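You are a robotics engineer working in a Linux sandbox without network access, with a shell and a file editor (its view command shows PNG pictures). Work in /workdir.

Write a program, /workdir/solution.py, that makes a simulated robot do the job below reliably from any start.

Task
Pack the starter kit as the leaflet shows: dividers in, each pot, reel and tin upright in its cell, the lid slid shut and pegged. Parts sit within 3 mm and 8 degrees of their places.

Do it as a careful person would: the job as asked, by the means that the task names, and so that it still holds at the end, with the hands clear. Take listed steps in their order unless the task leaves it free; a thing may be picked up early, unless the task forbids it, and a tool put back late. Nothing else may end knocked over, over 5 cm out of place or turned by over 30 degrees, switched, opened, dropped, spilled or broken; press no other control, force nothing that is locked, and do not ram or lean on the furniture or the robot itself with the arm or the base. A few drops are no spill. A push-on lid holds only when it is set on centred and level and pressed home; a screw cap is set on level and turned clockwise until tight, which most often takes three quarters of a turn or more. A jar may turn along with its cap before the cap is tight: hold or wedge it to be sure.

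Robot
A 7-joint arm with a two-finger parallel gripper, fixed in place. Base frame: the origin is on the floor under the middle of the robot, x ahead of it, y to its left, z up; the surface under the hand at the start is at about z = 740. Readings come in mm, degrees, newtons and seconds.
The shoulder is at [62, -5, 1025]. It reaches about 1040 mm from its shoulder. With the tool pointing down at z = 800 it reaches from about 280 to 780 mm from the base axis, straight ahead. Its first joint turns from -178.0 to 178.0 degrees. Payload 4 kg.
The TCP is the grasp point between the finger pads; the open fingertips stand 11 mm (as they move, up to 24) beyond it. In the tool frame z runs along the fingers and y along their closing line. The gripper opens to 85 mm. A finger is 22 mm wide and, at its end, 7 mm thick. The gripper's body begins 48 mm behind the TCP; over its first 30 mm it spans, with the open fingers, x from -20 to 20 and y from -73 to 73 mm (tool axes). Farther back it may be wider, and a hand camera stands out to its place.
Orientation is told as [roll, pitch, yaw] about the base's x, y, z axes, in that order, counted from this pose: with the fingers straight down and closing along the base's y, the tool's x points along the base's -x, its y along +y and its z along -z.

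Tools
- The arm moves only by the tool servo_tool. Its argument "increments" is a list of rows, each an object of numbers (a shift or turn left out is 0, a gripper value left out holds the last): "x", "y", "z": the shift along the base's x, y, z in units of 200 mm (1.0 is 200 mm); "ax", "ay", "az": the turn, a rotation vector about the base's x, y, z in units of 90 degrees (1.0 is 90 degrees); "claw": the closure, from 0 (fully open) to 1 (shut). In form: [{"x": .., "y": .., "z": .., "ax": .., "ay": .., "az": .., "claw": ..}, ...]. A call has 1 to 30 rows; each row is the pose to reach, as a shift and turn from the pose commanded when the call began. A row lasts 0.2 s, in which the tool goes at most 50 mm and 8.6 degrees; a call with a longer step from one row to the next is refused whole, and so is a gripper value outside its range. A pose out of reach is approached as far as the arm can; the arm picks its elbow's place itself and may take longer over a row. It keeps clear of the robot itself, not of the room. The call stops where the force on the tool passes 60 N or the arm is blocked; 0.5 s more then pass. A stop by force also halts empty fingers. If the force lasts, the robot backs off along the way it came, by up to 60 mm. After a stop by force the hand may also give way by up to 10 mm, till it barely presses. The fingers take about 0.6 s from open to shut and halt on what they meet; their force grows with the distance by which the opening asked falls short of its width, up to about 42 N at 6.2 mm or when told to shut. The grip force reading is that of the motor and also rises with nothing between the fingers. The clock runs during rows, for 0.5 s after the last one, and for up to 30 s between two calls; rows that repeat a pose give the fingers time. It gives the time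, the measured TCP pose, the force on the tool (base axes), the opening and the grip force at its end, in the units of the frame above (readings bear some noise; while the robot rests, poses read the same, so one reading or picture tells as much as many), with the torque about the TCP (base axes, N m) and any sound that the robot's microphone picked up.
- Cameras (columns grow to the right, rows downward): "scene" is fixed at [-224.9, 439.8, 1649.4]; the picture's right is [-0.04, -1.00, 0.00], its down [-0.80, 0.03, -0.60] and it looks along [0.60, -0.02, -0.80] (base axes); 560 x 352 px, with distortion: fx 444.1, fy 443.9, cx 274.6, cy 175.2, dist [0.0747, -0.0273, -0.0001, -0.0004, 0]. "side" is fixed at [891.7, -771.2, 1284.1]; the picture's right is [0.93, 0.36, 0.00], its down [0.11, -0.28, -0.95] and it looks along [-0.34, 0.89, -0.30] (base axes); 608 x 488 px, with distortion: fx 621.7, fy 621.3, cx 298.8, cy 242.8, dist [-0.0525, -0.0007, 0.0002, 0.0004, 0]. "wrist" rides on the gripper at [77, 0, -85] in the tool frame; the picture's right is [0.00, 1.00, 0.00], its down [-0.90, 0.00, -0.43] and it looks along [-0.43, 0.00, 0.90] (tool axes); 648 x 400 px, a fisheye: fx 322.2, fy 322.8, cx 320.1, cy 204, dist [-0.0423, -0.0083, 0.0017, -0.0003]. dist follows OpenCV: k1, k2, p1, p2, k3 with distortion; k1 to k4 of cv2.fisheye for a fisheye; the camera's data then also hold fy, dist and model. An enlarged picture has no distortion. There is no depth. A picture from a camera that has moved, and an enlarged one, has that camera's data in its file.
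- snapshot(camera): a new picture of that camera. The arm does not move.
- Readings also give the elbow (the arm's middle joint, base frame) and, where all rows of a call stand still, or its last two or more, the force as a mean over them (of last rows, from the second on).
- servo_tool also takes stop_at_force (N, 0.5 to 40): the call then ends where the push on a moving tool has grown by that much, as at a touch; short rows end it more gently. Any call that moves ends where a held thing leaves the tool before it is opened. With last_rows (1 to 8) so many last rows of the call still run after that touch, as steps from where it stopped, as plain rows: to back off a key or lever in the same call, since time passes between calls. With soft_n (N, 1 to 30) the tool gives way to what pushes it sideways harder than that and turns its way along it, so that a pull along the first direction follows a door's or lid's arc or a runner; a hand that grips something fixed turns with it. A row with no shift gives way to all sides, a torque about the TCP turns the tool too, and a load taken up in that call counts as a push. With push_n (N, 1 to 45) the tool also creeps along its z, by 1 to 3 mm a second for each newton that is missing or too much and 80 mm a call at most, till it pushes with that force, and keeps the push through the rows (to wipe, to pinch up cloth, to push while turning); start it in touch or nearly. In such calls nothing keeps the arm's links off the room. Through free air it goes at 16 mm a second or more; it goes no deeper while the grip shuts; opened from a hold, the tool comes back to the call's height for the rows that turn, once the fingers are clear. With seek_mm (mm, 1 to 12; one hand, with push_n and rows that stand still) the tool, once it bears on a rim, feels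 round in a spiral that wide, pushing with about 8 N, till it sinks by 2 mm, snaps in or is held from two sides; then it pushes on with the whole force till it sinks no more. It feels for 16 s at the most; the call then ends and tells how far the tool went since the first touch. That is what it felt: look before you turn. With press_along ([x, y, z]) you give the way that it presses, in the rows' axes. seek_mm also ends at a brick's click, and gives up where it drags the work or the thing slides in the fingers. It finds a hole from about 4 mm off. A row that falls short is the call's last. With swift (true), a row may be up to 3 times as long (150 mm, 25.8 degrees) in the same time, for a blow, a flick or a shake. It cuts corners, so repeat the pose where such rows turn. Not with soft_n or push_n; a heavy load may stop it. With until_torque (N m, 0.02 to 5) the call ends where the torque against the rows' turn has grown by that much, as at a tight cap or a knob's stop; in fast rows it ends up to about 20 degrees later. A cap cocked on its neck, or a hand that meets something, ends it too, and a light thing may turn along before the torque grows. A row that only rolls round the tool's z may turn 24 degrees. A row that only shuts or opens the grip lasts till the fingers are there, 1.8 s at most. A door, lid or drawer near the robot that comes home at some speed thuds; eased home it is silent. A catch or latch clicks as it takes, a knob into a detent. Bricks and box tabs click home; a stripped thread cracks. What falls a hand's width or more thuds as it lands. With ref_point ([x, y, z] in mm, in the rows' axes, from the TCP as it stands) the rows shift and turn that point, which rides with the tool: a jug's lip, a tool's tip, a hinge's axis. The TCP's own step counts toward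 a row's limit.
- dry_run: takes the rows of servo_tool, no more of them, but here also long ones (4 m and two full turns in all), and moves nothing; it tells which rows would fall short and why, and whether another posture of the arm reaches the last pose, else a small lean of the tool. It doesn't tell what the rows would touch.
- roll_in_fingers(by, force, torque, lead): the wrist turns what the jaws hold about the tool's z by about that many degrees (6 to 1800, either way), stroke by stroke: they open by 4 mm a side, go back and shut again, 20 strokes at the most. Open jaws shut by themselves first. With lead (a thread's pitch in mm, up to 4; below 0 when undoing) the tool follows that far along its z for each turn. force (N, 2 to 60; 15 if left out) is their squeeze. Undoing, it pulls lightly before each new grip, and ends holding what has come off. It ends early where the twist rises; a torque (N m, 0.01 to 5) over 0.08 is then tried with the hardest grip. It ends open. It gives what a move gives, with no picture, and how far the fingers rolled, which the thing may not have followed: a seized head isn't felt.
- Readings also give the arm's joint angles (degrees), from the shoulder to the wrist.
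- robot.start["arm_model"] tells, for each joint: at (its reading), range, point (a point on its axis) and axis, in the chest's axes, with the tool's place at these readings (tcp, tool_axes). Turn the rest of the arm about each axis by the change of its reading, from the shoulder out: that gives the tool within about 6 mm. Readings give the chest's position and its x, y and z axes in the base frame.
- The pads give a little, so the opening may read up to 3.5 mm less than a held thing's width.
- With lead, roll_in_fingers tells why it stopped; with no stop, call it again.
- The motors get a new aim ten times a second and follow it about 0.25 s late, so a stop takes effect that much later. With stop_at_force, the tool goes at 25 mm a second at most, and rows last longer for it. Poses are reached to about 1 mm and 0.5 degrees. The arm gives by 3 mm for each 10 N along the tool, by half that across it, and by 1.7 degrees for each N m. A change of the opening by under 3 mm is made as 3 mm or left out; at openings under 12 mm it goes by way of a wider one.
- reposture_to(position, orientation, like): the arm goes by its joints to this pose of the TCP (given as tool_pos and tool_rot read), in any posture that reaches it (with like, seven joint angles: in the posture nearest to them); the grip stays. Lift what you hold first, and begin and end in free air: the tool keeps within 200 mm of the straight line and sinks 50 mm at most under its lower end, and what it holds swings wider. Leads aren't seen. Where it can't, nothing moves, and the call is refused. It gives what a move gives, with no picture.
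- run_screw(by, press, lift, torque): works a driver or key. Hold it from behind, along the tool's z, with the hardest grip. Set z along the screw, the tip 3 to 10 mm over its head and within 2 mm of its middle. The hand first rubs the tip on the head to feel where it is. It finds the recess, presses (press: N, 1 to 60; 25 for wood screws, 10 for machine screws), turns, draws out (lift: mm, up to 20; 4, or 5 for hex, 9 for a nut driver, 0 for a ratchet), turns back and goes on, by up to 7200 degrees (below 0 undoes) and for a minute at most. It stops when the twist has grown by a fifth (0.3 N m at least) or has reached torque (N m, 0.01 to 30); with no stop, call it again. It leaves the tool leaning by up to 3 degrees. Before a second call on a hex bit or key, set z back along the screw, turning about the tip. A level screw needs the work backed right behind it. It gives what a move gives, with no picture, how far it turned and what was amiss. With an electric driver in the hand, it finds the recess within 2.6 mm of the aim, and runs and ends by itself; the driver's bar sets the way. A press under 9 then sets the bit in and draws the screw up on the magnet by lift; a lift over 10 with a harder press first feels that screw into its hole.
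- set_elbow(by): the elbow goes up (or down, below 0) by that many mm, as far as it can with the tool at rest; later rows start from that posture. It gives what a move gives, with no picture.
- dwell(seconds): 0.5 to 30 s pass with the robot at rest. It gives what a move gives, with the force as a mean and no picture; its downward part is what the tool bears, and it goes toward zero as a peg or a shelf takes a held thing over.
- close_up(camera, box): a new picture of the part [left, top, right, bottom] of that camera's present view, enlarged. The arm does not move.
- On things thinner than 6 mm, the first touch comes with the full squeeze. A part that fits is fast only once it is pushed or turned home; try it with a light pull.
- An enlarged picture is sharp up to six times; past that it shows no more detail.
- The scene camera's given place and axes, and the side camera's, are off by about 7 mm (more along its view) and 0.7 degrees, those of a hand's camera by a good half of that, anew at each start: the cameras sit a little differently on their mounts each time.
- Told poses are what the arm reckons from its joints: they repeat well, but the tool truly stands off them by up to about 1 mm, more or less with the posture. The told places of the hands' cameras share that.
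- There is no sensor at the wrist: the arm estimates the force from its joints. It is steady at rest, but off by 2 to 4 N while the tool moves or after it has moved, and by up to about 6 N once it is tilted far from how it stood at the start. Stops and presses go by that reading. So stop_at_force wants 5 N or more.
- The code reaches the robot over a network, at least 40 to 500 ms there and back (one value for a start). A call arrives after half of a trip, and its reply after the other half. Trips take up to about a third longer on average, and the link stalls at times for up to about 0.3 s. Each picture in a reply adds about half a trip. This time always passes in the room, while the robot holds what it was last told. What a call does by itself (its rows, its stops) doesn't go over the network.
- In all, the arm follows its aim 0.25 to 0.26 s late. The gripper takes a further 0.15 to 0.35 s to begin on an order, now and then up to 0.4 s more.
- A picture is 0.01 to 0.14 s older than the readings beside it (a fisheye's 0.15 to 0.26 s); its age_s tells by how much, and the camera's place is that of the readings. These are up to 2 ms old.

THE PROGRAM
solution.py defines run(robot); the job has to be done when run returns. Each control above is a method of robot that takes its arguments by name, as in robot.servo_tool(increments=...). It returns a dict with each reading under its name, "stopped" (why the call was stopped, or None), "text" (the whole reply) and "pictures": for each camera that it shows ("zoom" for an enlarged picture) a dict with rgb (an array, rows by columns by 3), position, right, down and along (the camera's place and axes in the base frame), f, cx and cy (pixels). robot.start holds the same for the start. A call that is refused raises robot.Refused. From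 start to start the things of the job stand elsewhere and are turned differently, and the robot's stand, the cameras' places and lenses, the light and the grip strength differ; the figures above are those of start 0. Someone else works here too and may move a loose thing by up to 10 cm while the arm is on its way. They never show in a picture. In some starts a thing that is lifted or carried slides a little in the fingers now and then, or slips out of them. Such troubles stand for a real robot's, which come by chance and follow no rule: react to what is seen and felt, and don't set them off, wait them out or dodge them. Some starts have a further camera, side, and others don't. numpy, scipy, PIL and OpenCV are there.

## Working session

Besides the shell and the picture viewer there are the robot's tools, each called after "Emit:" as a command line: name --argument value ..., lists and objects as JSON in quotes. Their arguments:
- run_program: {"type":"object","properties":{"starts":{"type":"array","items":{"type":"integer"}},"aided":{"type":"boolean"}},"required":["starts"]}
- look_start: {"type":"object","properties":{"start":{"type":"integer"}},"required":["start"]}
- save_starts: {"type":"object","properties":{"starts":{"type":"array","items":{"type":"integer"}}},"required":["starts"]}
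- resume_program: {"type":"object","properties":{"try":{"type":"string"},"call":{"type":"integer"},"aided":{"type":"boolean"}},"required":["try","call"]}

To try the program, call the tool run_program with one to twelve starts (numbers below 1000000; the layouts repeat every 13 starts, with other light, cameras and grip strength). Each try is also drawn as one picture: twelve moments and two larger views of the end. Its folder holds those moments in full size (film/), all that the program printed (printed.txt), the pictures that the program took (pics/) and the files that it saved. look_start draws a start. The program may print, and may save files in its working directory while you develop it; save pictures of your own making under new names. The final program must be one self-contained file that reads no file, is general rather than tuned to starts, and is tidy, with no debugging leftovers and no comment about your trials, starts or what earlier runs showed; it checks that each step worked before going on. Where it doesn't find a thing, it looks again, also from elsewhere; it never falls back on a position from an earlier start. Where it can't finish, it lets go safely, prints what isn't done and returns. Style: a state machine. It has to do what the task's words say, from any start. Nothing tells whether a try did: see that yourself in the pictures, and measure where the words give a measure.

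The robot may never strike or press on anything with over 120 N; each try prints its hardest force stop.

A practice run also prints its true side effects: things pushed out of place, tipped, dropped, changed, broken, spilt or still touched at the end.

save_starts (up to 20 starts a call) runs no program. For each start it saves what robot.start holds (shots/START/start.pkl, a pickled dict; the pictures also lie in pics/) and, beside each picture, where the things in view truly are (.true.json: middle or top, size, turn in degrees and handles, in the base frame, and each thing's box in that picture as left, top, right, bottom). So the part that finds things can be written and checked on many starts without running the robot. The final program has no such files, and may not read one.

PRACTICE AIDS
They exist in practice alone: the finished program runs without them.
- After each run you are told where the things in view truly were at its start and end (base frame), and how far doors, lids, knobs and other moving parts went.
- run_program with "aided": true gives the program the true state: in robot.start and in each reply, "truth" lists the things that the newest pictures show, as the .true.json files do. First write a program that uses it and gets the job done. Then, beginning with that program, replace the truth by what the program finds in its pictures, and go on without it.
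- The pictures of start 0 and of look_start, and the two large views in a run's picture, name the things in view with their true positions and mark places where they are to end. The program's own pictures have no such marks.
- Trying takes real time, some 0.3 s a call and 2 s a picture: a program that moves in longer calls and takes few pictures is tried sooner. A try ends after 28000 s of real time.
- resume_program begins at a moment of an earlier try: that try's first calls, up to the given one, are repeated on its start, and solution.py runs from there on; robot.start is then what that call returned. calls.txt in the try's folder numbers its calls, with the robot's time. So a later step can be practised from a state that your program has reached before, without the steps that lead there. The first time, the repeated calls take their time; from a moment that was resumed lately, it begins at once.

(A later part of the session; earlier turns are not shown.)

```bash
cd /workdir; cat src/d_view.py src/e_shapes.py
```

```text
# ---------------------------------------------------------------- pictures

TABLE = 740.0
CAMERA = Pose((77, 0, -85), turn(-25.5 * Y) @ turn(90 * Z))


def overshoot(beyond):
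    """Distance to a body (below 0 inside it), from the distances beyond its faces."""
    return np.linalg.norm(np.maximum(beyond, 0), axis=-1) + np.minimum(beyond.max(-1), 0)


class Solid:
    """A cuboid between two corners of a frame."""

    def __init__(self, low, high, pose=Pose()):
        self.low, self.high, self.pose = np.array(low, float), np.array(high, float), pose

    def placed(self, pose):
        return Solid(self.low, self.high, pose @ self.pose)

    def hides(self, eye, points, slack=0.3):
        """For each point: does the cuboid lie between it and the eye?"""
        into = self.pose.inv()
        eye, rays = into(eye), into(points) - into(eye)
        rays = np.where(np.abs(rays) < 1e-9, 1e-9, rays)
        a, b = (self.low + slack - eye) / rays, (self.high - slack - eye) / rays
        enter, leave = np.minimum(a, b).max(-1), np.maximum(a, b).min(-1)
        return (enter < leave) & (enter < 1) & (leave > 0)

    def distance(self, points):
        local = self.pose.inv()(points)
        return overshoot(np.maximum(self.low - local, local - self.high))

    def points(self):
        spans = [np.linspace(low, high, 2 + int((high - low) / 25)) for low, high in zip(self.low, self.high)]
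        return self.pose(list(itertools.product(*spans)))

    def skin(self):
        """Patches of the surface: rows of a point and a normal as long as the patch is large."""
        size, rows = self.high - self.low, []
        counts = np.ceil(size / 10).astype(int)
        for axis, side in itertools.product(range(3), (0, 1)):
            spans = [[side] if k == axis else (np.arange(counts[k]) + 0.5) / counts[k] for k in range(3)]
            points = self.low + size * np.array(list(itertools.product(*spans)))
            normal = np.eye(3)[axis] * (2 * side - 1) * size.prod() / size[axis] / len(points)
            rows += [[*point, *normal] for point in points]
        return np.array(rows)


class Column:
    """A cylinder that stands on the origin of a frame."""

    def __init__(self, radius, height, pose=Pose()):
        self.radius, self.height, self.pose = radius, height, pose

    def placed(self, pose):
        return Column(self.radius, self.height, pose @ self.pose)

    def distance(self, points):
        local = self.pose.inv()(points)
        return overshoot(np.stack([np.hypot(local[..., 0], local[..., 1]) - self.radius,
                                   np.abs(local[..., 2] - self.height / 2) - self.height / 2], -1))

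    def points(self):
        return self.pose([self.radius * direction(angle) + z * Z
                          for angle in range(0, 360, 45) for z in (0, self.height)])

    def skin(self):
        radius, height = self.radius, self.height
        rows = [[*self.pose(radius * out + share * height * Z), *out * np.pi * radius * height / 24]
                for out in RIM_POINTS for share in (0.12, 0.37, 0.63, 0.88)]
        rows += [[*self.pose(share * radius * out + end * height * Z), *Z * (2 * end - 1) * np.pi * radius ** 2 / 24]
                 for out in RIM_POINTS for share in (0.5, 0.87) for end in (0, 1)]
        return np.array(rows)


def finger_solids(opening):
    tip, half = tip_length(opening), opening / 2
    parts = [((-12.5, half - 1.5, tip - 39), (12.5, half + 9, tip + 1.5)),
             ((-9, half, tip - 39), (9, half + 15, tip - 3)),
             ((-10, half / 2 - 2, tip - 60), (10, half + 24, tip - 38)),
             ((-18, 0, -70), (18, max(half + 30, 60), tip - 58))]
    return [Solid(low, high, level((0, 0, 0), yaw)) for low, high in parts for yaw in (0, 180)]


# Colours as the logarithms of red / green and blue / green, counted from grey.
GREY = np.array([0.2, 0.18])
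HUES = {"table": (-0.2, -0.18), "wood": (0.3, -0.43), "brass": (0.14, -0.7), "red": (1.0, 0.0),
        "yellow": (0.13, -1.0), "green": (-0.58, -0.66), "purple": (0.3, 0.65), "pink": (0.8, 0.34),
        "blue": (-0.33, 0.62)}


def ramp(value, low, high):
    return np.clip((value - low) / (high - low), 0, 1)


def colour_masks(image):
    """For each named colour a picture of how much each pixel has it, from 0 to 1."""
    logs = np.log(cv2.GaussianBlur(image, (0, 0), 0.8) + 6 * np.exp([GREY[0], 0, GREY[1]], dtype=np.float32))
    chroma = (logs[..., ::2] - logs[..., 1:2] - GREY).astype(np.float32)
    masks = {}
    for name, hue in HUES.items():
        size = np.hypot(*hue)
        along, across = chroma @ hue / size, np.abs(chroma @ (hue[1], -hue[0])) / size
        low = 0.25 if name == "table" else 0.45
        masks[name] = (ramp(along / size, low, low + 0.2) * ramp(along / size, 2.1, 1.7)
                       * ramp(across - 0.07 * along, 0.12, 0.06))
    light = logs[..., 1] - np.median(logs[..., 1][masks["table"] >= masks["table"].max() - 0.1])
    grey = ramp(np.linalg.norm(chroma, axis=2), 0.16, 0.09)
    around = cv2.medianBlur((40 * light + 128).clip(0, 255).astype(np.uint8), 15) / 40 - 3.2
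    masks["table"] *= ramp(light, -1.5, -1.2)
    masks["other"] = 1 - masks["table"]
    masks["grey"] = grey * ramp(light, -1.7, -1.3)
    masks["white"] = grey * ramp(light, -0.8, -0.4)
    masks["dark"] = ramp(light, -0.5, -0.8) * (1 - masks["table"])
    red, blue = chroma[..., 0], chroma[..., 1]
    brown = (ramp(blue + 0.55 * red, -0.2, 0.05) * ramp(blue + 0.1 * red, 0.1, 0.04) * ramp(red, 0.06, 0.13)
             * ramp(red, 0.75, 0.6) * ramp(light, 0.1, -0.2)).astype(np.float32)
    brown -= cv2.morphologyEx(cv2.blur(brown, (9, 9)), cv2.MORPH_OPEN, np.ones((75, 75)))
    masks["brown"] = ramp(brown, 0.15, 0.4)
    masks["line"] = ramp(around - light, 0.08, 0.3) * ramp(around, -1.0, -0.6)
    return {name: mask.astype(np.float32) for name, mask in masks.items()}


class View:
    """An enlarged picture of the hand camera. Its colours are scaled so that the table is grey."""

    def __init__(self, picture, hand, opening):
        left, _, right = np.linalg.svd(np.c_[picture["right"], picture["down"], picture["along"]])
        self.told = self.camera = Pose(picture["position"], left @ right)
        self.focal, self.centre = picture["f"], np.array([picture["cx"], picture["cy"]])
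        self.image = picture["rgb"].astype(np.float32)
        self.masks = None
        self.fingers = [solid.placed(hand) for solid in finger_solids(opening)]

    def table_colour(self):
        pixels = self.image.reshape(-1, 3)[::7]
        green = pixels[(pixels[:, 1] > 1.08 * pixels[:, 0]) & (pixels[:, 1] > 0.95 * pixels[:, 2])
                       & (pixels[:, 1] > 60) & (pixels[:, 1] < 250)]
        return green / green[:, 1:2]

    def balance(self, table_colour):
        self.image /= table_colour.astype(np.float32)

    def mask(self, colour):
        self.masks = self.masks or colour_masks(self.image)
        return self.masks[colour]

    def correct(self, mount):
        self.camera = self.told.nudged(mount)

    def project(self, points, camera=None):
        local = (camera or self.camera).inv()(points)
        return self.centre + self.focal * local[..., :2] / np.maximum(local[..., 2:], 1e-3)

    def rays(self, pixels):
        flat = (np.asarray(pixels, float) - self.centre) / self.focal
        return unit(np.concatenate([flat, np.ones_like(flat[..., :1])], -1) @ self.camera.R.T)

    def sees(self, points, solids=(), border=3):
        pixels = self.project(points)
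        seen = ((pixels > border) & (pixels < np.array(self.image.shape[1::-1]) - 1 - border)).all(-1)
        for solid in [*self.fingers, *solids]:
            seen[seen] = ~solid.hides(self.camera.p, points[seen])
        return seen

    def cover(self, bodies, margin=0):
        """A picture that is 1 where these bodies show, and margin pixels round them."""
        mask = np.zeros(self.image.shape[:2], np.float32)
        for body in bodies:
            corners = self.project(body.points()).clip(-5000, 5000).round().astype(np.int32)
            cv2.fillConvexPoly(mask, cv2.convexHull(corners), 1)
        return cv2.dilate(mask, np.ones((2 * margin + 1,) * 2))

    def sample(self, pixels):
        grid = np.clip(pixels, -1e4, 1e4).astype(np.float32)
        return cv2.remap(self.image, grid, None, cv2.INTER_LINEAR, borderMode=cv2.BORDER_REPLICATE)


# What changes from the inner side of an edge to its outer side, as weights of red, green and blue.
ANY = (0.0, 0.0, 0.0)
DARKER = (-0.33, -0.33, -0.33)
LIGHTER = (0.33, 0.33, 0.33)
GREENER = (-1.0, 1.0, 0.0)
BLUER = (-0.7, 0.0, 0.7)


def edge(a, b, outward, change, spacing=4.0):
    """Sample points of a straight edge: rows of place, direction, outward direction and change."""
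    a, b = np.array(a, float), np.array(b, float)
    count = max(3, int(np.linalg.norm(b - a) / spacing))
    places = a + np.outer((np.arange(count) + 0.5) / count, b - a)
    return np.c_[places, np.tile([*unit(b - a), *outward, *change], (count, 1))]


def ring(centre, radius, change, count=36):
    out = np.array([direction(angle) for angle in np.arange(count) * 360 / count])
    return np.c_[centre + radius * out, np.cross(Z, out), out, np.tile(change, (count, 1))]


class Sighting:
    """The contrast across the visible edges of a shape in one view, around where they are expected."""

    def __init__(self, view, shape, pose, reach, solids=()):
        rows = shape.edges(pose.inv()(view.camera.p))
        solids = [*solids, *(solid.placed(pose) for solid in shape.solids)]
        rows = rows[view.sees(pose(rows[:, :3]), solids)]
        self.view, self.places, self.rows = view, rows[:, :3], rows
        if not len(rows):
            return
        self.pixels = view.project(pose(self.places))
        along = unit(view.project(pose(self.places + 0.1 * rows[:, 3:6])) - self.pixels)
        outward = view.project(pose(self.places + 0.1 * rows[:, 6:9])) - self.pixels
        self.normals = along[:, ::-1] * [-1, 1]
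        self.normals *= np.where((self.normals * outward).sum(1) < 0, -1, 1)[:, None]
        self.scale = view.focal / np.median(view.camera.inv()(pose(self.places))[:, 2])
        blur = float(np.clip(0.18 * self.scale, 0.8, 2.0))
        self.offsets = np.arange(-1, 1.001, 1 / np.ceil(2 * (reach * self.scale + 3 * blur)))
        self.offsets *= len(self.offsets) // 2 / 2
        across = self.pixels[:, None] + self.offsets[:, None] * self.normals[:, None]
        colours = np.mean([view.sample(across + k * blur * along[:, None]) for k in range(-2, 3)], 0)
        slope = gaussian_filter1d(colours, 2 * blur, axis=1, order=1, mode="nearest") * 7 * blur
        slope /= gaussian_filter1d(colours.mean(2), 10 * blur, axis=1, mode="nearest")[..., None] + 15
        grey = slope.mean(2, keepdims=True)
        plain = np.linalg.norm(0.3 * grey + (slope - grey), axis=2)
        change = rows[:, None, 9:]
        self.contrast = np.where(change.any(2), (slope * change).sum(2), plain)

    def shifts(self, pose, camera=None):
        """How far the samples move across their edges, in pixels, with the shape at this pose."""
        return ((self.view.project(pose(self.places), camera) - self.pixels) * self.normals).sum(1)

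    def match(self, spread):
        """Per sample: the best edge's offset in pixels, and a weight from 0 (none found) to 1."""
        c = self.contrast
        peaks = np.where((c[:, 1:-1] > c[:, :-2]) & (c[:, 1:-1] >= c[:, 2:]), c[:, 1:-1], 0).clip(0)
        near = np.exp(-0.5 * (self.offsets[1:-1] / (spread * self.scale + 0.5)) ** 2)
        best = (peaks * near).argmax(1) + 1
        index = np.arange(len(c))
        before, top, after = (c[index, best + k] for k in (-1, 0, 1))
        fine = 0.25 * (before - after) / np.minimum(before - 2 * top + after, -1e-9)
        weight = np.clip((peaks[index, best - 1] - 0.025) / 0.075, 0, 1)
        return self.offsets[best] + fine.clip(-0.5, 0.5), weight


MOUNT_PLAY = np.array([2.0, 2.0, 2.0, 0.25, 0.25, 0.25])


def flat(shift, twist=0.0):
    """The play of a thing that stays on its support: along its three axes, then about them."""
    return np.array([shift, shift, 0, 0, 0, twist], float)


def search(shape, pose, views, play, solids=()):
    """The pose within the play at which the shape's edges meet the most contrast."""
    free = np.flatnonzero(play)
    count = (41, 31, 21, 11, 7, 5)[len(free) - 1]
    grid = np.array(list(itertools.product(np.linspace(-1, 1, count), repeat=len(free))))
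    score = -0.01 * (grid ** 2).sum(1)
    for view in views:
        s = Sighting(view, shape, pose, 1.5 * play[:3].max() + 1.5 * play[3:].max(), solids)
        if len(s.places) > 3:
            slopes = np.array([s.shifts(pose.nudged(0.01 * play * np.eye(6)[axis])) for axis in free]) / 0.01
            blur = 1 + 2 * int(2 * np.abs(slopes).max(0).mean() / count)
            contrast = maximum_filter(s.contrast.clip(0, 0.1) + 0.1 * s.contrast.clip(0, 0.5), (1, blur))
            index = np.rint(2 * (grid @ slopes - s.offsets[0])).astype(int).clip(0, len(s.offsets) - 1)
            score += contrast[np.arange(len(contrast)), index].sum(1)
    six = np.zeros(6)
    six[free] = grid[score.argmax()] * play[free]
    return pose.nudged(six)


def fit(shape, start, views, play, reach=1.5, solids=(), mount=None):
    """Moves the shape within its play till its edges lie on those in the views.

    Returns the pose and the share of its edges that were found. A mount that is given is fitted too.
    """
    play = np.r_[play, MOUNT_PLAY * (mount is not None)]
    free = np.flatnonzero(play)
    stiffness = 1 / play[free] ** 2
    state = np.r_[np.zeros(6), np.zeros(6) if mount is None else mount]
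    for spread in [reach / 2 ** k for k in range(6) if reach / 2 ** k > 0.6] + [0.6, 0.4]:
        sightings = [Sighting(view, shape, start.nudged(state), 2 * spread, solids) for view in views]
        sightings = [s for s in sightings if len(s.places) > 3]
        if not sightings:
            return start, 0.0
        offsets, weights = np.hstack([s.match(spread) for s in sightings])
        scales = np.concatenate([np.full(len(s.places), s.scale) for s in sightings])

        def misses(x):
            """In mm, across the edges."""
            shifts = [s.shifts(start.nudged(x), None if mount is None else s.view.told.nudged(x[6:]))
                      for s in sightings]
            return (np.concatenate(shifts) - offsets) / scales

        if len(free):
            miss, step = misses(state), np.zeros(len(free))
            slopes = np.array([misses(state + 0.01 * np.eye(12)[axis]) - miss for axis in free]).T / 0.01
            for width in spread * np.array([2, 1, 0.7, 0.5, 0.35, 0.35]):
                weighted = slopes.T * weights / (1 + ((miss + slopes @ step) / width) ** 2) ** 2
                step = -np.linalg.solve(weighted @ slopes + np.diag(stiffness),
                                        weighted @ miss + stiffness * state[free])
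            state[free] += step
        if mount is not None:
            mount[:] = state[6:]
            for view in views:
                view.correct(mount)
    return start.nudged(state), float(np.mean(weights * (np.abs(misses(state)) < 0.3 + 0.7 / scales)))


def locate(shape, pose, views, play, solids=()):
    return fit(shape, search(shape, pose, views, play, solids), views, play, solids=solids)


# ---------------------------------------------------------------- the parts

def outline(solid, eye, change, crease=None, spacing=4.0):
    """The edges round a cuboid as seen from the eye; with crease also those within its outline."""
    rows, corners = [], np.array([solid.low, solid.high])
    for (a, b, c), high_b, high_c in itertools.product(((0, 1, 2), (1, 0, 2), (2, 0, 1)), (0, 1), (0, 1)):
        ends = corners.copy()
        ends[:, b], ends[:, c] = corners[high_b, b], corners[high_c, c]
        faces = [np.eye(3)[b] * (2 * high_b - 1), np.eye(3)[c] * (2 * high_c - 1)]
        shown = [face for face in faces if face @ (eye - ends[0]) > 0]
        hidden = [face for face in faces if face @ (eye - ends[0]) <= 0]
        gap = min(spacing, (ends[1, a] - ends[0, a]) / 5)
        if len(shown) == 1:
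            rows.append(edge(*ends, hidden[0], change, gap))
        elif len(shown) == 2 and crease is not None and shown[1][2] > 0:
            rows.append(edge(*ends, shown[0], crease, gap))
    return rows


def round_outline(radius, low, high, eye, change):
    """The outline of a cylinder about z as seen from the eye."""
    rows = []
    for z, outer in ((low, eye[2] < low), (high, eye[2] > high)):
        rim = ring(z * Z, radius, change, 48)
        facing = (rim[:, 6:9] * (eye - rim[:, :3])).sum(1) > 0
        rows.append(rim[facing != outer])
    if np.hypot(*eye[:2]) > 1.3 * radius:
        spread = np.degrees(np.arccos(radius / np.hypot(*eye[:2])))
        for out in (direction(heading(eye) + spread), direction(heading(eye) - spread)):
            rows.append(edge(radius * out + low * Z, radius * out + high * Z, out, change, 2.0))
    return rows


class Box:
    """Origin on the table under its middle; x points to the open end with the peg hole."""
    RIM, LEDGE, FLOOR = 63.0, 52.0, 8.0
    HOLE = np.array([110.5, 0.0, LEDGE])
    OUTSIDE = Solid((-121.5, -61, 0), (121.5, 61, RIM))
    solids = [Solid((-121.5, 52, 0), (95.5, 61, RIM)), Solid((-121.5, -61, 0), (95.5, -52, RIM)),
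              Solid((90, 56, 0), (121.5, 61, RIM)), Solid((90, -61, 0), (121.5, -56, RIM)),
              Solid((-121.5, -61, 0), (-116.5, 61, RIM)), Solid((-121.5, -61, 0), (-112.5, 61, LEDGE)),
              Solid((99.5, -61, 0), (121.5, 61, LEDGE))]

    @classmethod
    def edges(cls, eye):
        rows = [edge((-121.5, -58, cls.RIM), (-121.5, 58, cls.RIM), -X, GREENER if eye[0] > -121 else DARKER),
                edge((-116.5, -50, cls.RIM), (-116.5, 50, cls.RIM), X, DARKER, 8),
                edge((-112.5, -50, cls.LEDGE), (-112.5, 50, cls.LEDGE), X, DARKER),
                edge((99.5, -50, cls.LEDGE), (99.5, 50, cls.LEDGE), -X, DARKER),
                edge((121.5, -53, cls.LEDGE), (121.5, 53, cls.LEDGE), X, GREENER if eye[0] < 121 else DARKER)]
        for side in (1, -1):
            rows.append(edge((-113, side * 52, cls.RIM), (92, side * 52, cls.RIM), -side * Y, DARKER, 6))
            rows.append(edge((-118, side * 61, cls.RIM), (118, side * 61, cls.RIM), side * Y,
                             GREENER if side * eye[1] < 64 else DARKER))
            if side * eye[1] > 70:
                rows.append(edge((-118, side * 61, 0), (118, side * 61, 0), side * Y, GREENER, 8))
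        return np.vstack(rows)


class Rack:
    """Origin on the table under its middle; x runs along its slots."""
    solids = [Solid((-40, -70, 0), (40, 70, 5))]
    FILLED = Solid((-54, -70, 0), (54, 70, 33))
    slots = [Pose((0, y, 5)) for y in (-54, -18, 18, 54)]

    @classmethod
    def edges(cls, eye):
        return np.vstack(outline(cls.solids[0], eye, LIGHTER))


class Divider:
    """Origin in the middle of its lower edge; x runs along it. The long one has notches on top."""
    HEIGHT = 28.0
    centre, colour = 14 * Z, "brown"

    def __init__(self, length, notches=(), change=GREENER):
        self.length, self.notches, self.change = length, notches, change
        self.bulk = self.solids = [Solid((-length / 2, -2, 0), (length / 2, 2, self.HEIGHT))]

    def over_wood(self):
        return Divider(self.length, self.notches, ANY)

    def edges(self, eye):
        rows = np.vstack(outline(self.bulk[0], eye, self.change, self.change))
        for x in self.notches:
            rows = rows[(np.abs(rows[:, 0] - x) > 6) | (rows[:, 2] < 20)]
        return rows


class Rim:
    """The edge round a pot's top: all that shows of it in its cell."""
    solids = []

    def __init__(self, radius, height, change):
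        self.rows = ring(height * Z, radius, change, 48)

    def edges(self, eye):
        return self.rows


class Pot:
    """A pot, reel or tin. Origin in the middle of its foot."""
    radius, waist = 19.0, 20.0
    centre = waist * Z
    solids = []

    def __init__(self, name):
        self.is_reel, self.is_tin = "reel" in name, "tin" in name
        self.colour, self.height = ("white", 38.0) if self.is_tin else (name.split()[0], 40.0)
        self.rounding = 0.0 if self.is_reel else 1.3
        self.bulk = [Column(self.radius, self.height)]
        self.tops = [Rim(self.radius, self.height - self.rounding, ANY)] + [Rim(17.8, self.height, DARKER)] * self.is_tin

    def edges(self, eye):
        return np.vstack(round_outline(self.radius, self.rounding, self.height - self.rounding, eye, ANY))


class Lid:
    """Origin in the middle of its underside; x points to the end with the ring."""
    NOSE, HALF_WIDTH = -119.0, 55.5
    RING = np.array([108.0, 0.0, 4.0])
    centre, colour = 14 * Z, "brown"
    solids = [Solid((-24, -6.3, 4), (24, 6.3, 22.5))]
    bulk = [Solid((NOSE, -HALF_WIDTH, 0), (-NOSE, HALF_WIDTH, 5)), Solid((-25, -7, 4), (25, 7, 24))]

    def edges(self, eye):
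        rows = outline(self.solids[0], eye, GREENER) + [ring(self.RING, 7, BLUER, 16)]
        for inset, change in ((0, LIGHTER), (2.8, DARKER)):
            nose, tail, side = -113 + inset, 119 - inset, 54.5 - inset
            rows += [edge((nose, -50, 4), (nose, 50, 4), -X, change),
                     edge((tail, -50, 4), (tail, 50, 4), X, change),
                     edge((-108, side, 4), (114, side, 4), Y, change),
                     edge((-108, -side, 4), (114, -side, 4), -Y, change)]
        return np.vstack(rows)


class Peg:
    """Origin on the tip of its shaft; z runs to its head."""
    radius, waist, height = 8.0, 22.5, 32.0
    centre, colour = 25 * Z, "brass"
    solids = []
    bulk = [Column(3, 18), Column(radius, 14, Pose(18 * Z))]

    def edges(self, eye):
        return np.vstack(round_outline(self.radius, 18, 30.8, eye, BLUER) + round_outline(3, 1.5, 17, eye, ANY))


class Part:
    """A thing to pack. home is its place in the box, pose where it was last seen (None if lost)."""

    def __init__(self, name, shape, home):
        self.name, self.shape, self.home = name, shape, home
        self.pose = self.lost_at = None
        self.packed = self.in_doubt = False
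        self.shifts = 0


def kit_parts():
    """The parts and their places, in the order of the leaflet."""
    parts = [Part("long divider", Divider(211, (-54, 0, 54)), level((-6.5, 0, Box.FLOOR)))]
    parts += [Part("short divider", Divider(103), level((x, 0, Box.FLOOR), 90)) for x in (-60.5, -6.5, 47.5)]
    rows = {27: ("purple pot", "green pot", "yellow pot", "red pot"),
            -27: ("clasp tin", "blue reel", "white reel", "pink pot")}
    parts += [Part(name, Pot(name), level((x, y, Box.FLOOR)))
              for y, names in rows.items() for x, name in zip((74.5, 20.5, -33.5, -87.5), names)]
    return parts + [Part("lid", Lid(), level((2.5, 0, Box.LEDGE))), Part("peg", Peg(), level(Box.HOLE - 14 * Z))]
```

```bash
cd /workdir; cat src/f_scene.py src/g_find.py src/g_hunt.py
```

```text
# ---------------------------------------------------------------- what is known of the table

RACK = Solid((-40, -70, 0), (40, 70, 13))
PEG_BLOCK = Solid((-20, -20, 0), (20, 20, 22))
LEAFLET = [Solid((-213, -2, -3), (213, 297, 2), Pose(R=turn(63 * X))), Solid((-213, 0, 0), (213, 200, 5))]


def hand_balls(opening):
    """The hand as rows of a point in the tool frame and a radius."""
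    tip, half = tip_length(opening), opening / 2
    finger = [(x, half + y, tip - z, 0) for x in (-11, 0, 11) for y in (0, 7.5) for z in (0, 12, 24, 37)]
    finger += [(x, half + 13, tip - z, 0) for x in (-7.3, 0, 7.3) for z in (6, 16, 26, 37)]
    finger += [(x, y, z, 13) for x in (-7, 7) for y, z in
               ((half + 10, tip - 50), (half / 2 + 36, tip / 2 - 52), (half / 4 + 50, -62))]
    body = [(0, 0, -z, 41) for z in (88, 120)] + [(0, 0, -z, 48) for z in (160, 200, 250, 310)]
    body += [(89, y, -95, 25) for y in (-12, 12)] + [(66, y, -150, 27) for y in (-22, 22)]
    body += [(-41, y, -z, 20) for y in (-12, 12) for z in (90, 110)]
    return np.vstack([finger, np.array(finger) * [1, -1, 1, 1], body])


def bulk_balls(bulk, pose=Pose()):
    points = pose(np.vstack([body.points() for body in bulk]))
    return np.c_[points, np.zeros(len(points))]


def tips_above(pose, opening, z):
    """The hand's pose, raised as far as needed to keep the fingertips above z."""
    corners = [(x, y * (opening / 2 + 7.5), tip_length(opening)) for x in (-11, 11) for y in (-1, 1)]
    return pose.raised(max(0.0, z - pose(corners)[:, 2].min()))


def clearance(poses, balls, bodies):
    """For each pose, the least gap between the balls and the bodies (or the table, for all but points)."""
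    points = np.array([pose(balls[:, :3]) for pose in poses])
    gaps = np.where(balls[:, 3] > 0, points[..., 2] - TABLE, np.inf)
    for body in bodies:
        gaps = np.minimum(gaps, body.distance(points))
    return (gaps - balls[:, 3]).min(1)


def bodies_of(parts):
    return [body.placed(part.pose) for part in parts if part.pose is not None for body in part.shape.bulk]


class Scene:
    """Where the things were last seen."""

    def __init__(self):
        self.parts = kit_parts()
        self.dividers, self.pots, (self.lid, self.peg) = self.parts[:4], self.parts[4:-2], self.parts[-2:]
        self.box = self.rack = self.peg_block = self.leaflet = self.table = None
        self.reserved = []

    def move_box(self, pose):
        for part in self.parts:
            if part.packed:
                part.pose = pose @ self.box.inv() @ part.pose
        self.box = pose

    def things(self, but=()):
        """The bodies of all known things but the given parts; Box stands for the box with what is packed."""
        fixtures = [([RACK], self.rack), ([PEG_BLOCK], self.peg_block), (LEAFLET, self.leaflet),
                    (Box.solids, None if Box in but else self.box)]
        return ([body.placed(pose) for bodies, pose in fixtures if pose is not None for body in bodies]
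                + bodies_of(part for part in self.parts if part not in but and not (part.packed and Box in but)))

    def obstacles(self, but=()):
        return self.things(but) + ([] if self.table is None else [self.table])

    def walls(self):
        return [solid.placed(self.box) for solid in Box.solids]

    def in_box(self, point):
        return bool((np.abs(self.box.inv()(point)[:2]) < Box.OUTSIDE.high[:2]).all())

    def ground(self, point):
        return TABLE + Box.FLOOR * self.in_box(point)

    def room(self, points, but=()):
        """For points on the table: how far it is to the nearest thing or to the table's edge."""
        gaps = self.table.margin(points)
        for body in self.obstacles(but) + self.reserved:
            gaps = np.minimum(gaps, body.distance(points + 3 * Z))
        return gaps if Box in but else np.minimum(gaps, Box.OUTSIDE.placed(self.box).distance(points + 3 * Z))


# ---------------------------------------------------------------- finding things

def amount(views, colour, points, solids=()):
    """How much of the colour the views show at these points."""
    values = [view.mask(colour)[tuple(view.project(points[view.sees(points, solids)]).round().astype(int).T[::-1])]
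              for view in views]
    return float(np.concatenate(values + [[0.0]]).mean())


def patch(x, y, weight=1.0, hole=None):
    """A piece of a template: a rectangle (ranges x and y) that adds its mean, without an inner one."""
    def inside(u, v, x, y):
        return (x[0] <= u) & (u <= x[1]) & (y[0] <= v) & (v <= y[1])
    return weight, lambda u, v: inside(u, v, x, y) & ~(inside(u, v, *hole) if hole else np.False_)


def frame(x, y, width, weight=1.0):
    return patch((-x - width, x + width), (-y - width, y + width), weight, ((-x, x), (-y, y)))


def band(inner, outer, weight=1.0):
    return weight, lambda u, v: (inner <= np.hypot(u, v)) & (np.hypot(u, v) <= outer)


class Chart:
    """Views laid on level planes over a grid round a point, for finding things by their colours."""

    def __init__(self, views, middle, span=1300.0, cell=2.5):
        self.views, self.cell = views, cell
        steps = np.arange(-span / 2, span / 2, cell)
        self.grid = np.stack(np.meshgrid(middle[0] + steps, middle[1] + steps, [TABLE]), -1)[:, :, 0]
        self.clear = [1 - view.cover(view.fingers, 3) for view in views]
        self.inside = np.ones(self.grid.shape[:2], bool)

    def hide(self, bodies):
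        """From now on leaves out the pixels that show these bodies."""
        for view, clear in zip(self.views, self.clear):
            clear *= 1 - view.cover(bodies, 3)

    def layers(self, colour, height):
        """Per view: the colour's mask on the plane at this height over the table, and where it is seen."""
        for view, clear in zip(self.views, self.clear):
            pixels = view.project(self.grid + height * Z).clip(-1e4, 1e4).astype(np.float32)
            yield (cv2.remap(picture, pixels, None, cv2.INTER_LINEAR) for picture in (view.mask(colour) * clear, clear))

    def layer(self, colour, height):
        """The views' mean, with a share of the best one, since glare may bleach a colour in the others."""
        masks, seen = np.array([list(pair) for pair in self.layers(colour, height)]).swapaxes(0, 1)
        return (0.7 * masks.sum(0) / np.maximum(seen.sum(0), 0.5) + 0.3 * masks.max(0)) * self.inside

    def away_from(self, bodies, gap, height=3.0):
        """The cells that lie farther than the gap from all of the bodies."""
        points = self.grid[1::3, 1::3] + height * Z
        gaps = np.min([body.distance(points) for body in bodies] + [np.full(points.shape[:2], 1e3)], 0)
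        return cv2.resize(gaps, self.grid.shape[1::-1]) > gap

    def find(self, layer, template, size, yaws=(0,), count=1, apart=30.0):
        """The best matches of a template of this radius, as (score, pose on the table)."""
        steps = np.arange(-int(size / self.cell), int(size / self.cell) + 1) * self.cell
        offsets = np.stack(np.meshgrid(steps, steps, [0.0]), -1)[:, :, 0]
        scores = []
        for yaw in yaws:
            u, v, _ = np.moveaxis(offsets @ turn(yaw * Z), -1, 0)
            kernel = sum(weight * piece(u, v) / piece(u, v).sum() for weight, piece in template)
            scores.append(cv2.filter2D(layer.astype(np.float32), -1, kernel, borderType=cv2.BORDER_CONSTANT))
        best, which, found = np.max(scores, 0), np.argmax(scores, 0), []
        for _ in range(count):
            index = np.unravel_index(best.argmax(), best.shape)
            found.append((float(best[index]), level(self.grid[index], yaws[which[index]])))
            best[np.linalg.norm(self.grid - self.grid[index], axis=2) < apart] = -9
        return found


class Table:
    """The table top as far as it was seen: its outline, its bare parts and the walls behind it."""

    def __init__(self, chart, shoulder):
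        self.corner, self.cell = chart.grid[0, 0], chart.cell
        bare = np.max([next(pair) for pair in chart.layers("table", 0)], 0) > 0.5
        solid = cv2.morphologyEx(bare.astype(np.uint8), cv2.MORPH_OPEN, np.ones((9, 9), np.uint8))
        _, labels, stats, _ = cv2.connectedComponentsWithStats(solid)
        areas = np.r_[0, stats[1:, cv2.CC_STAT_AREA]]
        if areas.max() * self.cell ** 2 < 300 ** 2:
            raise Trouble("the table was not found")
        hull = cv2.convexHull(cv2.findNonZero((areas[labels] > areas.max() / 8).astype(np.uint8)))
        self.inside = cv2.fillConvexPoly(np.zeros_like(solid), hull, 1) > 0
        self.bare = cv2.morphologyEx(bare.astype(np.uint8), cv2.MORPH_CLOSE, np.ones((4, 4), np.uint8)) > 0
        corners = chart.grid[tuple(cv2.approxPolyDP(hull, 3, True)[:, 0, ::-1].T)]
        normals = unit(np.cross(Z, np.roll(corners, -1, 0) - corners))
        normals *= np.sign(((corners.mean(0) - corners) * normals).sum(1))[:, None]
        self.walls = [(corner, normal) for corner, normal in zip(corners, normals) if (shoulder - corner) @ normal > 250]
        self.margins = None

    def distance(self, points):
        """To the nearest wall."""
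        return np.min([(points - corner) @ normal for corner, normal in self.walls]
                      + [np.full(points.shape[:-1], np.inf)], 0)

    def account_for(self, chart, bodies):
        """What is known to stand on the table doesn't count as clutter, nor does what it hides."""
        free = (self.bare | ~chart.away_from(bodies, 35)) & self.inside
        self.margins = self.cell * cv2.distanceTransform(free.astype(np.uint8), cv2.DIST_L2, 5)

    def cells(self, points):
        index = np.rint((points - self.corner)[..., :2] / self.cell).astype(int).clip(0, len(self.inside) - 1)
        return index[..., 1], index[..., 0]

    def margin(self, points):
        """To the table's edge or the nearest clutter."""
        return self.margins[self.cells(points)]

    def shows_in(self, view):
        """For each pixel: does it look at the table or at something on it?"""
        rays = view.rays(np.stack(np.indices(view.image.shape[:2])[::-1], -1))
        return self.inside[self.cells(view.camera.p + rays * (TABLE - view.camera.p[2]) / rays[..., 2:].clip(max=-0.01))]


def best_fit(shape, poses, views, play, solids=()):
    """Of several guesses the one that fits the views best, as (pose, share)."""
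    return max((locate(shape, pose, views, play, solids) for pose in poses), key=lambda found: found[1])


def hole_depth(views, top):
    """How much darker the middle of a pot's top is than its rim: a reel has a hole there, the tin print."""
    depths = [0.0]
    for view in views:
        points = top + np.array([[shift + radius * RIM_POINTS for radius in (2.2, 14)]
                                 for shift in np.vstack([0 * Z, 1.5 * RIM_POINTS, 3 * RIM_POINTS])])
        if view.sees(points.reshape(-1, 3)).all():
            light = view.sample(view.project(points.reshape(len(points), -1, 3)))[..., 1].reshape(points.shape[:3])
            depths.append(1 - light[:, 0].max(1).min() / np.median(light[:, 1]))
    return max(depths)


def brown_share(shape, pose, views, solids=()):
    """How well a divider at this pose agrees with the views: its upper face is brown up to its ends, and no farther."""
    up = pose.R[2]
    face = shape.centre + (2 * np.sign(up[1]) * Y if abs(up[1]) > 0.5 else 14 * np.sign(up[2]) * Z)
    along = np.arange(3, shape.length / 2 - 1, 3.0)
    beyond = shape.length / 2 + np.arange(4, 20, 3.0)
    inner, outer = (amount(views, "brown", pose(face + np.outer(np.r_[-x, x], X)), solids) for x in (along, beyond))
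    return inner - outer


class Survey:
    """Finds the things on the table in a sweep of wide views, and enters them in the scene."""

    def __init__(self, scene, views, middle, shoulder):
        self.scene, self.views, self.shoulder = scene, views, shoulder
        self.chart = Chart(views, middle)
        scene.table = Table(self.chart, shoulder)
        self.chart.inside = scene.table.inside
        self.facing = heading(middle - shoulder)
        self.find_leaflet()
        self.find_box()

    def find_leaflet(self):
        template = [patch((-205, 205), (5, 60)), patch((-230, 230), (-30, -5), -1),
                    patch((-250, -225), (0, 15), -0.2), patch((225, 250), (0, 15), -0.2)]
        (score, pose), = self.chart.find(self.chart.layer("other", 0), template, 260,
                                         self.facing - np.arange(30, 151, 2.5))
        print('leaflet %.2f' % score, pose.p, pose.yaw)  #D
        if score > 0.6:
            self.scene.leaflet = pose
        if self.scene.leaflet is not None:
            self.chart.hide([body.placed(self.scene.leaflet) for body in LEAFLET])

    def find_box(self):
        template = [frame(110, 50, 10), frame(132, 72, 15, -0.7)]
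        found = self.chart.find(self.chart.layer("wood", 60), template, 175, range(0, 180, 4), 2, 150)
        guesses = [pose @ end for _, pose in found for end in ENDS]
        if self.scene.box is not None:
            guesses = [pose for pose in guesses if abs(wrap(pose.yaw - self.scene.box.yaw)) < 90] + [self.scene.box]
        pose, share = best_fit(Box, guesses, self.views, flat(10, 4))
        print('found box', [round(score, 2) for score, _ in found], '%.2f' % share, err(pose, 'kit box'))  #D
        if share < 0.3:
            raise Trouble("the box was not found")
        self.scene.move_box(pose)

    def find_parts(self):
        """Each thing that is found is hidden from the searches that follow."""
        scene, chart = self.scene, self.chart
        for part in scene.parts:
            part.pose = part.pose if part.packed else None
        chart.hide(bodies_of(scene.pots))
        self.find_pots()
        chart.hide([Box.OUTSIDE.placed(scene.box)])
        self.find_rack()
        self.find_lid()
        self.find_peg_block()
        self.find_peg()
        scene.table.account_for(chart, [Box.OUTSIDE.placed(scene.box), *scene.things()])

    def find_pots(self):
        scene = self.scene
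        for colour in ("purple", "green", "yellow", "red", "blue", "pink", "white"):
            wanted = [part for part in scene.pots if part.shape.colour == colour and not part.packed]
            layer = self.chart.layer(colour, 41) * (scene.table.distance(self.chart.grid) > 60)
            found = self.chart.find(layer, [band(0, 17), band(24, 30, -0.8)], 32, count=len(wanted))
            print('found', colour, [round(score, 2) for score, _ in found])  #D
            found = [pose.at_height(scene.ground(pose.p)) for score, pose in found if score > 0.15]
            found = [locate(wanted[0].shape.tops[0], pose, self.views, flat(7))[0] for pose in found]
            if len(found) > 1:
                print('hole', np.round([hole_depth(self.views, pose.p + 40 * Z) for pose in found], 2).tolist())  #D
                found.sort(key=lambda pose: hole_depth(self.views, pose.p + 40 * Z))
            for part, pose in itertools.zip_longest(wanted, found):
                part.pose = pose
            self.chart.hide(bodies_of(wanted))

    def find_rack(self):
        found = self.chart.find(self.chart.layer("dark", 8), [patch((-38, 38), (-68, 68)), frame(46, 76, 10, -0.8)],
                                105, range(0, 180, 4), 2, 120)
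        pose, share = best_fit(Rack, [pose for _, pose in found], self.views, flat(6, 4))
        print('found rack', [round(score, 2) for score, _ in found], '%.2f' % share, err(pose, 'divider rack'))  #D
        if share > 0.3:
            self.scene.rack = pose
            self.chart.hide([Rack.FILLED.placed(pose)])

    def find_lid(self):
        part, chart = self.scene.lid, self.chart
        if part.packed:
            return
        template = [frame(112, 50.5, 5), patch((-22, 22), (-5, 5), 0.25), frame(100, 38, 8, -0.6), frame(122, 60, 8, -0.6)]
        found = chart.find(np.maximum(chart.layer("line", 4), chart.layer("dark", 12) * 0.5),
                           template, 150, range(0, 180, 3), 3, 60)
        fits = [locate(part.shape, pose @ end, self.views, flat(7, 3)) for _, pose in found for end in ENDS]
        scores = [share + 0.5 * amount(self.views, "brass", pose(Lid.RING + 5.5 * RIM_POINTS)) for pose, share in fits]
        pose, share = fits[np.argmax(scores)]
        print('found lid', [round(score, 2) for score, _ in found], np.round(scores, 2).tolist(), '%.2f' % share, err(pose, 'lid'), [wrap(pose.yaw - t['yaw']) for t in true('sliding')])  #D
        part.pose = pose if share > 0.35 else None
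        chart.hide(bodies_of([part]))

    def find_peg_block(self):
        template = [patch((-18, 18), (-18, 18)), frame(27, 27, 8, -1.2)]
        (score, pose), = self.chart.find(self.chart.layer("dark", 20), template, 52, range(0, 90, 6))
        print('found block %.2f' % score, err(pose, 'peg block'))  #D
        if score > 0.5:
            self.scene.peg_block = pose
            self.chart.hide([PEG_BLOCK.placed(pose)])

    def find_peg(self):
        part, chart = self.scene.peg, self.chart
        if part.packed:
            return
        lone = chart.find(chart.layer("other", 9), [band(0, 6), band(17, 28, -1.5)], 30, count=6)
        found = sorted(((score + amount(self.views, "brass", pose(9 * Z + 5 * RIM_POINTS))
                         - np.linalg.norm(pose.p - self.scene.box.p) / 800, pose) for score, pose in lone),
                       key=lambda entry: -entry[0])
        print('found peg', np.round([score for score, _ in found], 2).tolist(), [found[0][1].p - t['centre'] for t in true('locking')])  #D
        part.pose = found[0][1] @ Pose(Peg.height * Z, turn(180 * X)) if found[0][0] > 0.3 else None


RESTING = Rotation.create_group("O")
ANY_WAY = np.array([3.0, 3.0, 3.0, 8.0, 8.0, 8.0])


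def turned_over(shape, pose, axis=X):
    return pose @ Pose(shape.centre, turn(180 * axis)) @ Pose(-shape.centre)


def roughness(views, points, normals, solids):
    """How speckled the views are at those of these points of a surface that face them."""
    values = []
    for view in views:
        shown = points[((unit(view.camera.p - points) * normals).sum(1) > 0.4) & view.sees(points, solids)]
        grey = np.log(view.image.mean(2) + 20)
        detail = cv2.blur(np.abs(cv2.GaussianBlur(grey, (0, 0), 0.8) - cv2.GaussianBlur(grey, (0, 0), 2)), (3, 3))
        values += list(detail[tuple(view.project(shown).round().astype(int).T[::-1])])
    return float(np.mean(values)) if len(values) > 5 else np.nan


class Hunt:
    """Finds a part that may lie any way, by matching its silhouette to its colour in several views."""

    def __init__(self, scene, part, views):
        self.scene, self.shape, self.views = scene, part.shape, views
        shape = part.shape
        self.skin = np.vstack([body.skin() for body in shape.solids or shape.bulk]) - [*shape.centre, 0, 0, 0]
        others = [other for other in scene.parts if other is not part and other.pose is not None]
        alike = [body.placed(other.pose) for other in others if other.shape.colour == shape.colour
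                 for body in other.shape.solids or other.shape.bulk]
        if scene.leaflet is not None:
            alike += [body.placed(scene.leaflet) for body in LEAFLET]
        known = scene.things([part])
        tall = [body for body in known if np.ptp(body.points()[:, 2]) > 25]
        self.gains = []
        for view in views:
            mask = view.mask(shape.colour)
            if shape.colour != "brown":
                mask = np.maximum(mask, 0.8 * view.mask("other") * (1 - view.cover(
                    [Box.OUTSIDE.placed(scene.box), *known], 6)))
            gain = np.maximum(mask - 0.4, 0.3 * view.cover(tall) - 0.4)
            gain *= (1 - view.cover(view.fingers + alike, 3)) * scene.table.shows_in(view)
            self.gains.append(cv2.GaussianBlur(cv2.copyMakeBorder(gain[2:-2, 2:-2], 2, 2, 2, 2, 0), (0, 0), 1.5))

    def lookups(self, points):
        for view, gain in zip(self.views, self.gains):
            index = np.rint(view.project(points)).clip(0, len(gain) - 1).astype(int)
            yield view, gain[index[..., 1], index[..., 0]]

    def seeds(self, middle, span, step):
        """The points round the middle that have the part's colour in all the views that see them."""
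        steps = np.arange(-span / 2, span / 2, step)
        points = np.stack(np.meshgrid(middle[0] + steps, middle[1] + steps, TABLE + np.arange(2, 105, step)), -1)
        points = points.reshape(-1, 3)[self.scene.table.inside[self.scene.table.cells(points.reshape(-1, 3))]]
        gains = np.array([gain for _, gain in self.lookups(points)])
        return points[((gains > 0.1).sum(0) >= 2) & (gains.sum(0) > 0.25 * (gains != 0).sum(0))]

    def scores(self, centres, axes):
        """For each guess: the coloured area within its silhouettes less the rest, as a share of their area."""
        points = self.skin[:, :3] @ axes.swapaxes(1, 2) + centres[:, None]
        score = area = 0
        for view, gain in self.lookups(points):
            towards = (unit(view.camera.p - centres)[:, None] @ axes)[:, 0]
            shown = np.maximum(towards @ self.skin[:, 3:].T, 0)
            score, area = score + (shown * gain).sum(1), area + shown.sum(1)
        lowest = points[..., 2].min(1) - TABLE
        return score / len(self.views) - 20 * np.maximum(-lowest - 1, 0) - 0.1 * lowest, score / area / 0.6

    def climb(self, seeds):
        """Tries many poses at the seeds and improves the best. Returns a pose and how well it is coloured."""
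        if not len(seeds):
            return None, 0.0
        random = np.random.default_rng(0)
        count = 3000
        centres = seeds[random.integers(len(seeds), size=count)]
        axes = (Rotation.from_rotvec(random.normal(size=(count, 3)) * [0.2, 0.2, 3] * (random.random((count, 1)) < 2))
                .as_matrix())
        leans = Rotation.from_rotvec(random.normal(size=(count, 3)) * 0.4 * random.random((count, 1)))
        rests = RESTING[random.integers(len(RESTING), size=count)]
        axes = (Rotation.from_rotvec(np.outer(random.uniform(0, 2 * np.pi, count), Z)) * leans * rests).as_matrix()
        scores, _ = self.scores(centres, axes)
        for kept, size in zip(np.geomspace(120, 3, 24).astype(int), np.geomspace(12, 0.6, 24)):
            best = np.argsort(-scores)[:kept]
            tries = max(10, 360 // kept)
            steps = random.normal(size=(kept, tries, 6)) * size * (random.random((kept, tries, 6)) < 0.5)
            steps[:, 0] = 0
            turns = Rotation.from_rotvec((steps[..., 3:] * self.turn_sizes()).reshape(-1, 3)).as_matrix()
            centres = (centres[best, None] + steps[..., :3] @ axes[best].swapaxes(1, 2)).reshape(-1, 3)
            axes = np.repeat(axes[best], tries, 0) @ turns
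            scores, shares = self.scores(centres, axes)
            best = scores.reshape(kept, tries).argmax(1) + tries * np.arange(kept)
            centres, axes, scores, shares = centres[best], axes[best], scores[best], shares[best]
        best = scores.argmax()
        return Pose(centres[best], axes[best]) @ Pose(-self.shape.centre), float(shares[best])

    def turn_sizes(self):
        """About each axis, the turn in radians that moves the part's outline by about 1 mm."""
        spread = (self.skin[:, :3] ** 2).max(0)
        return 1 / np.sqrt(spread.sum() - spread)
```

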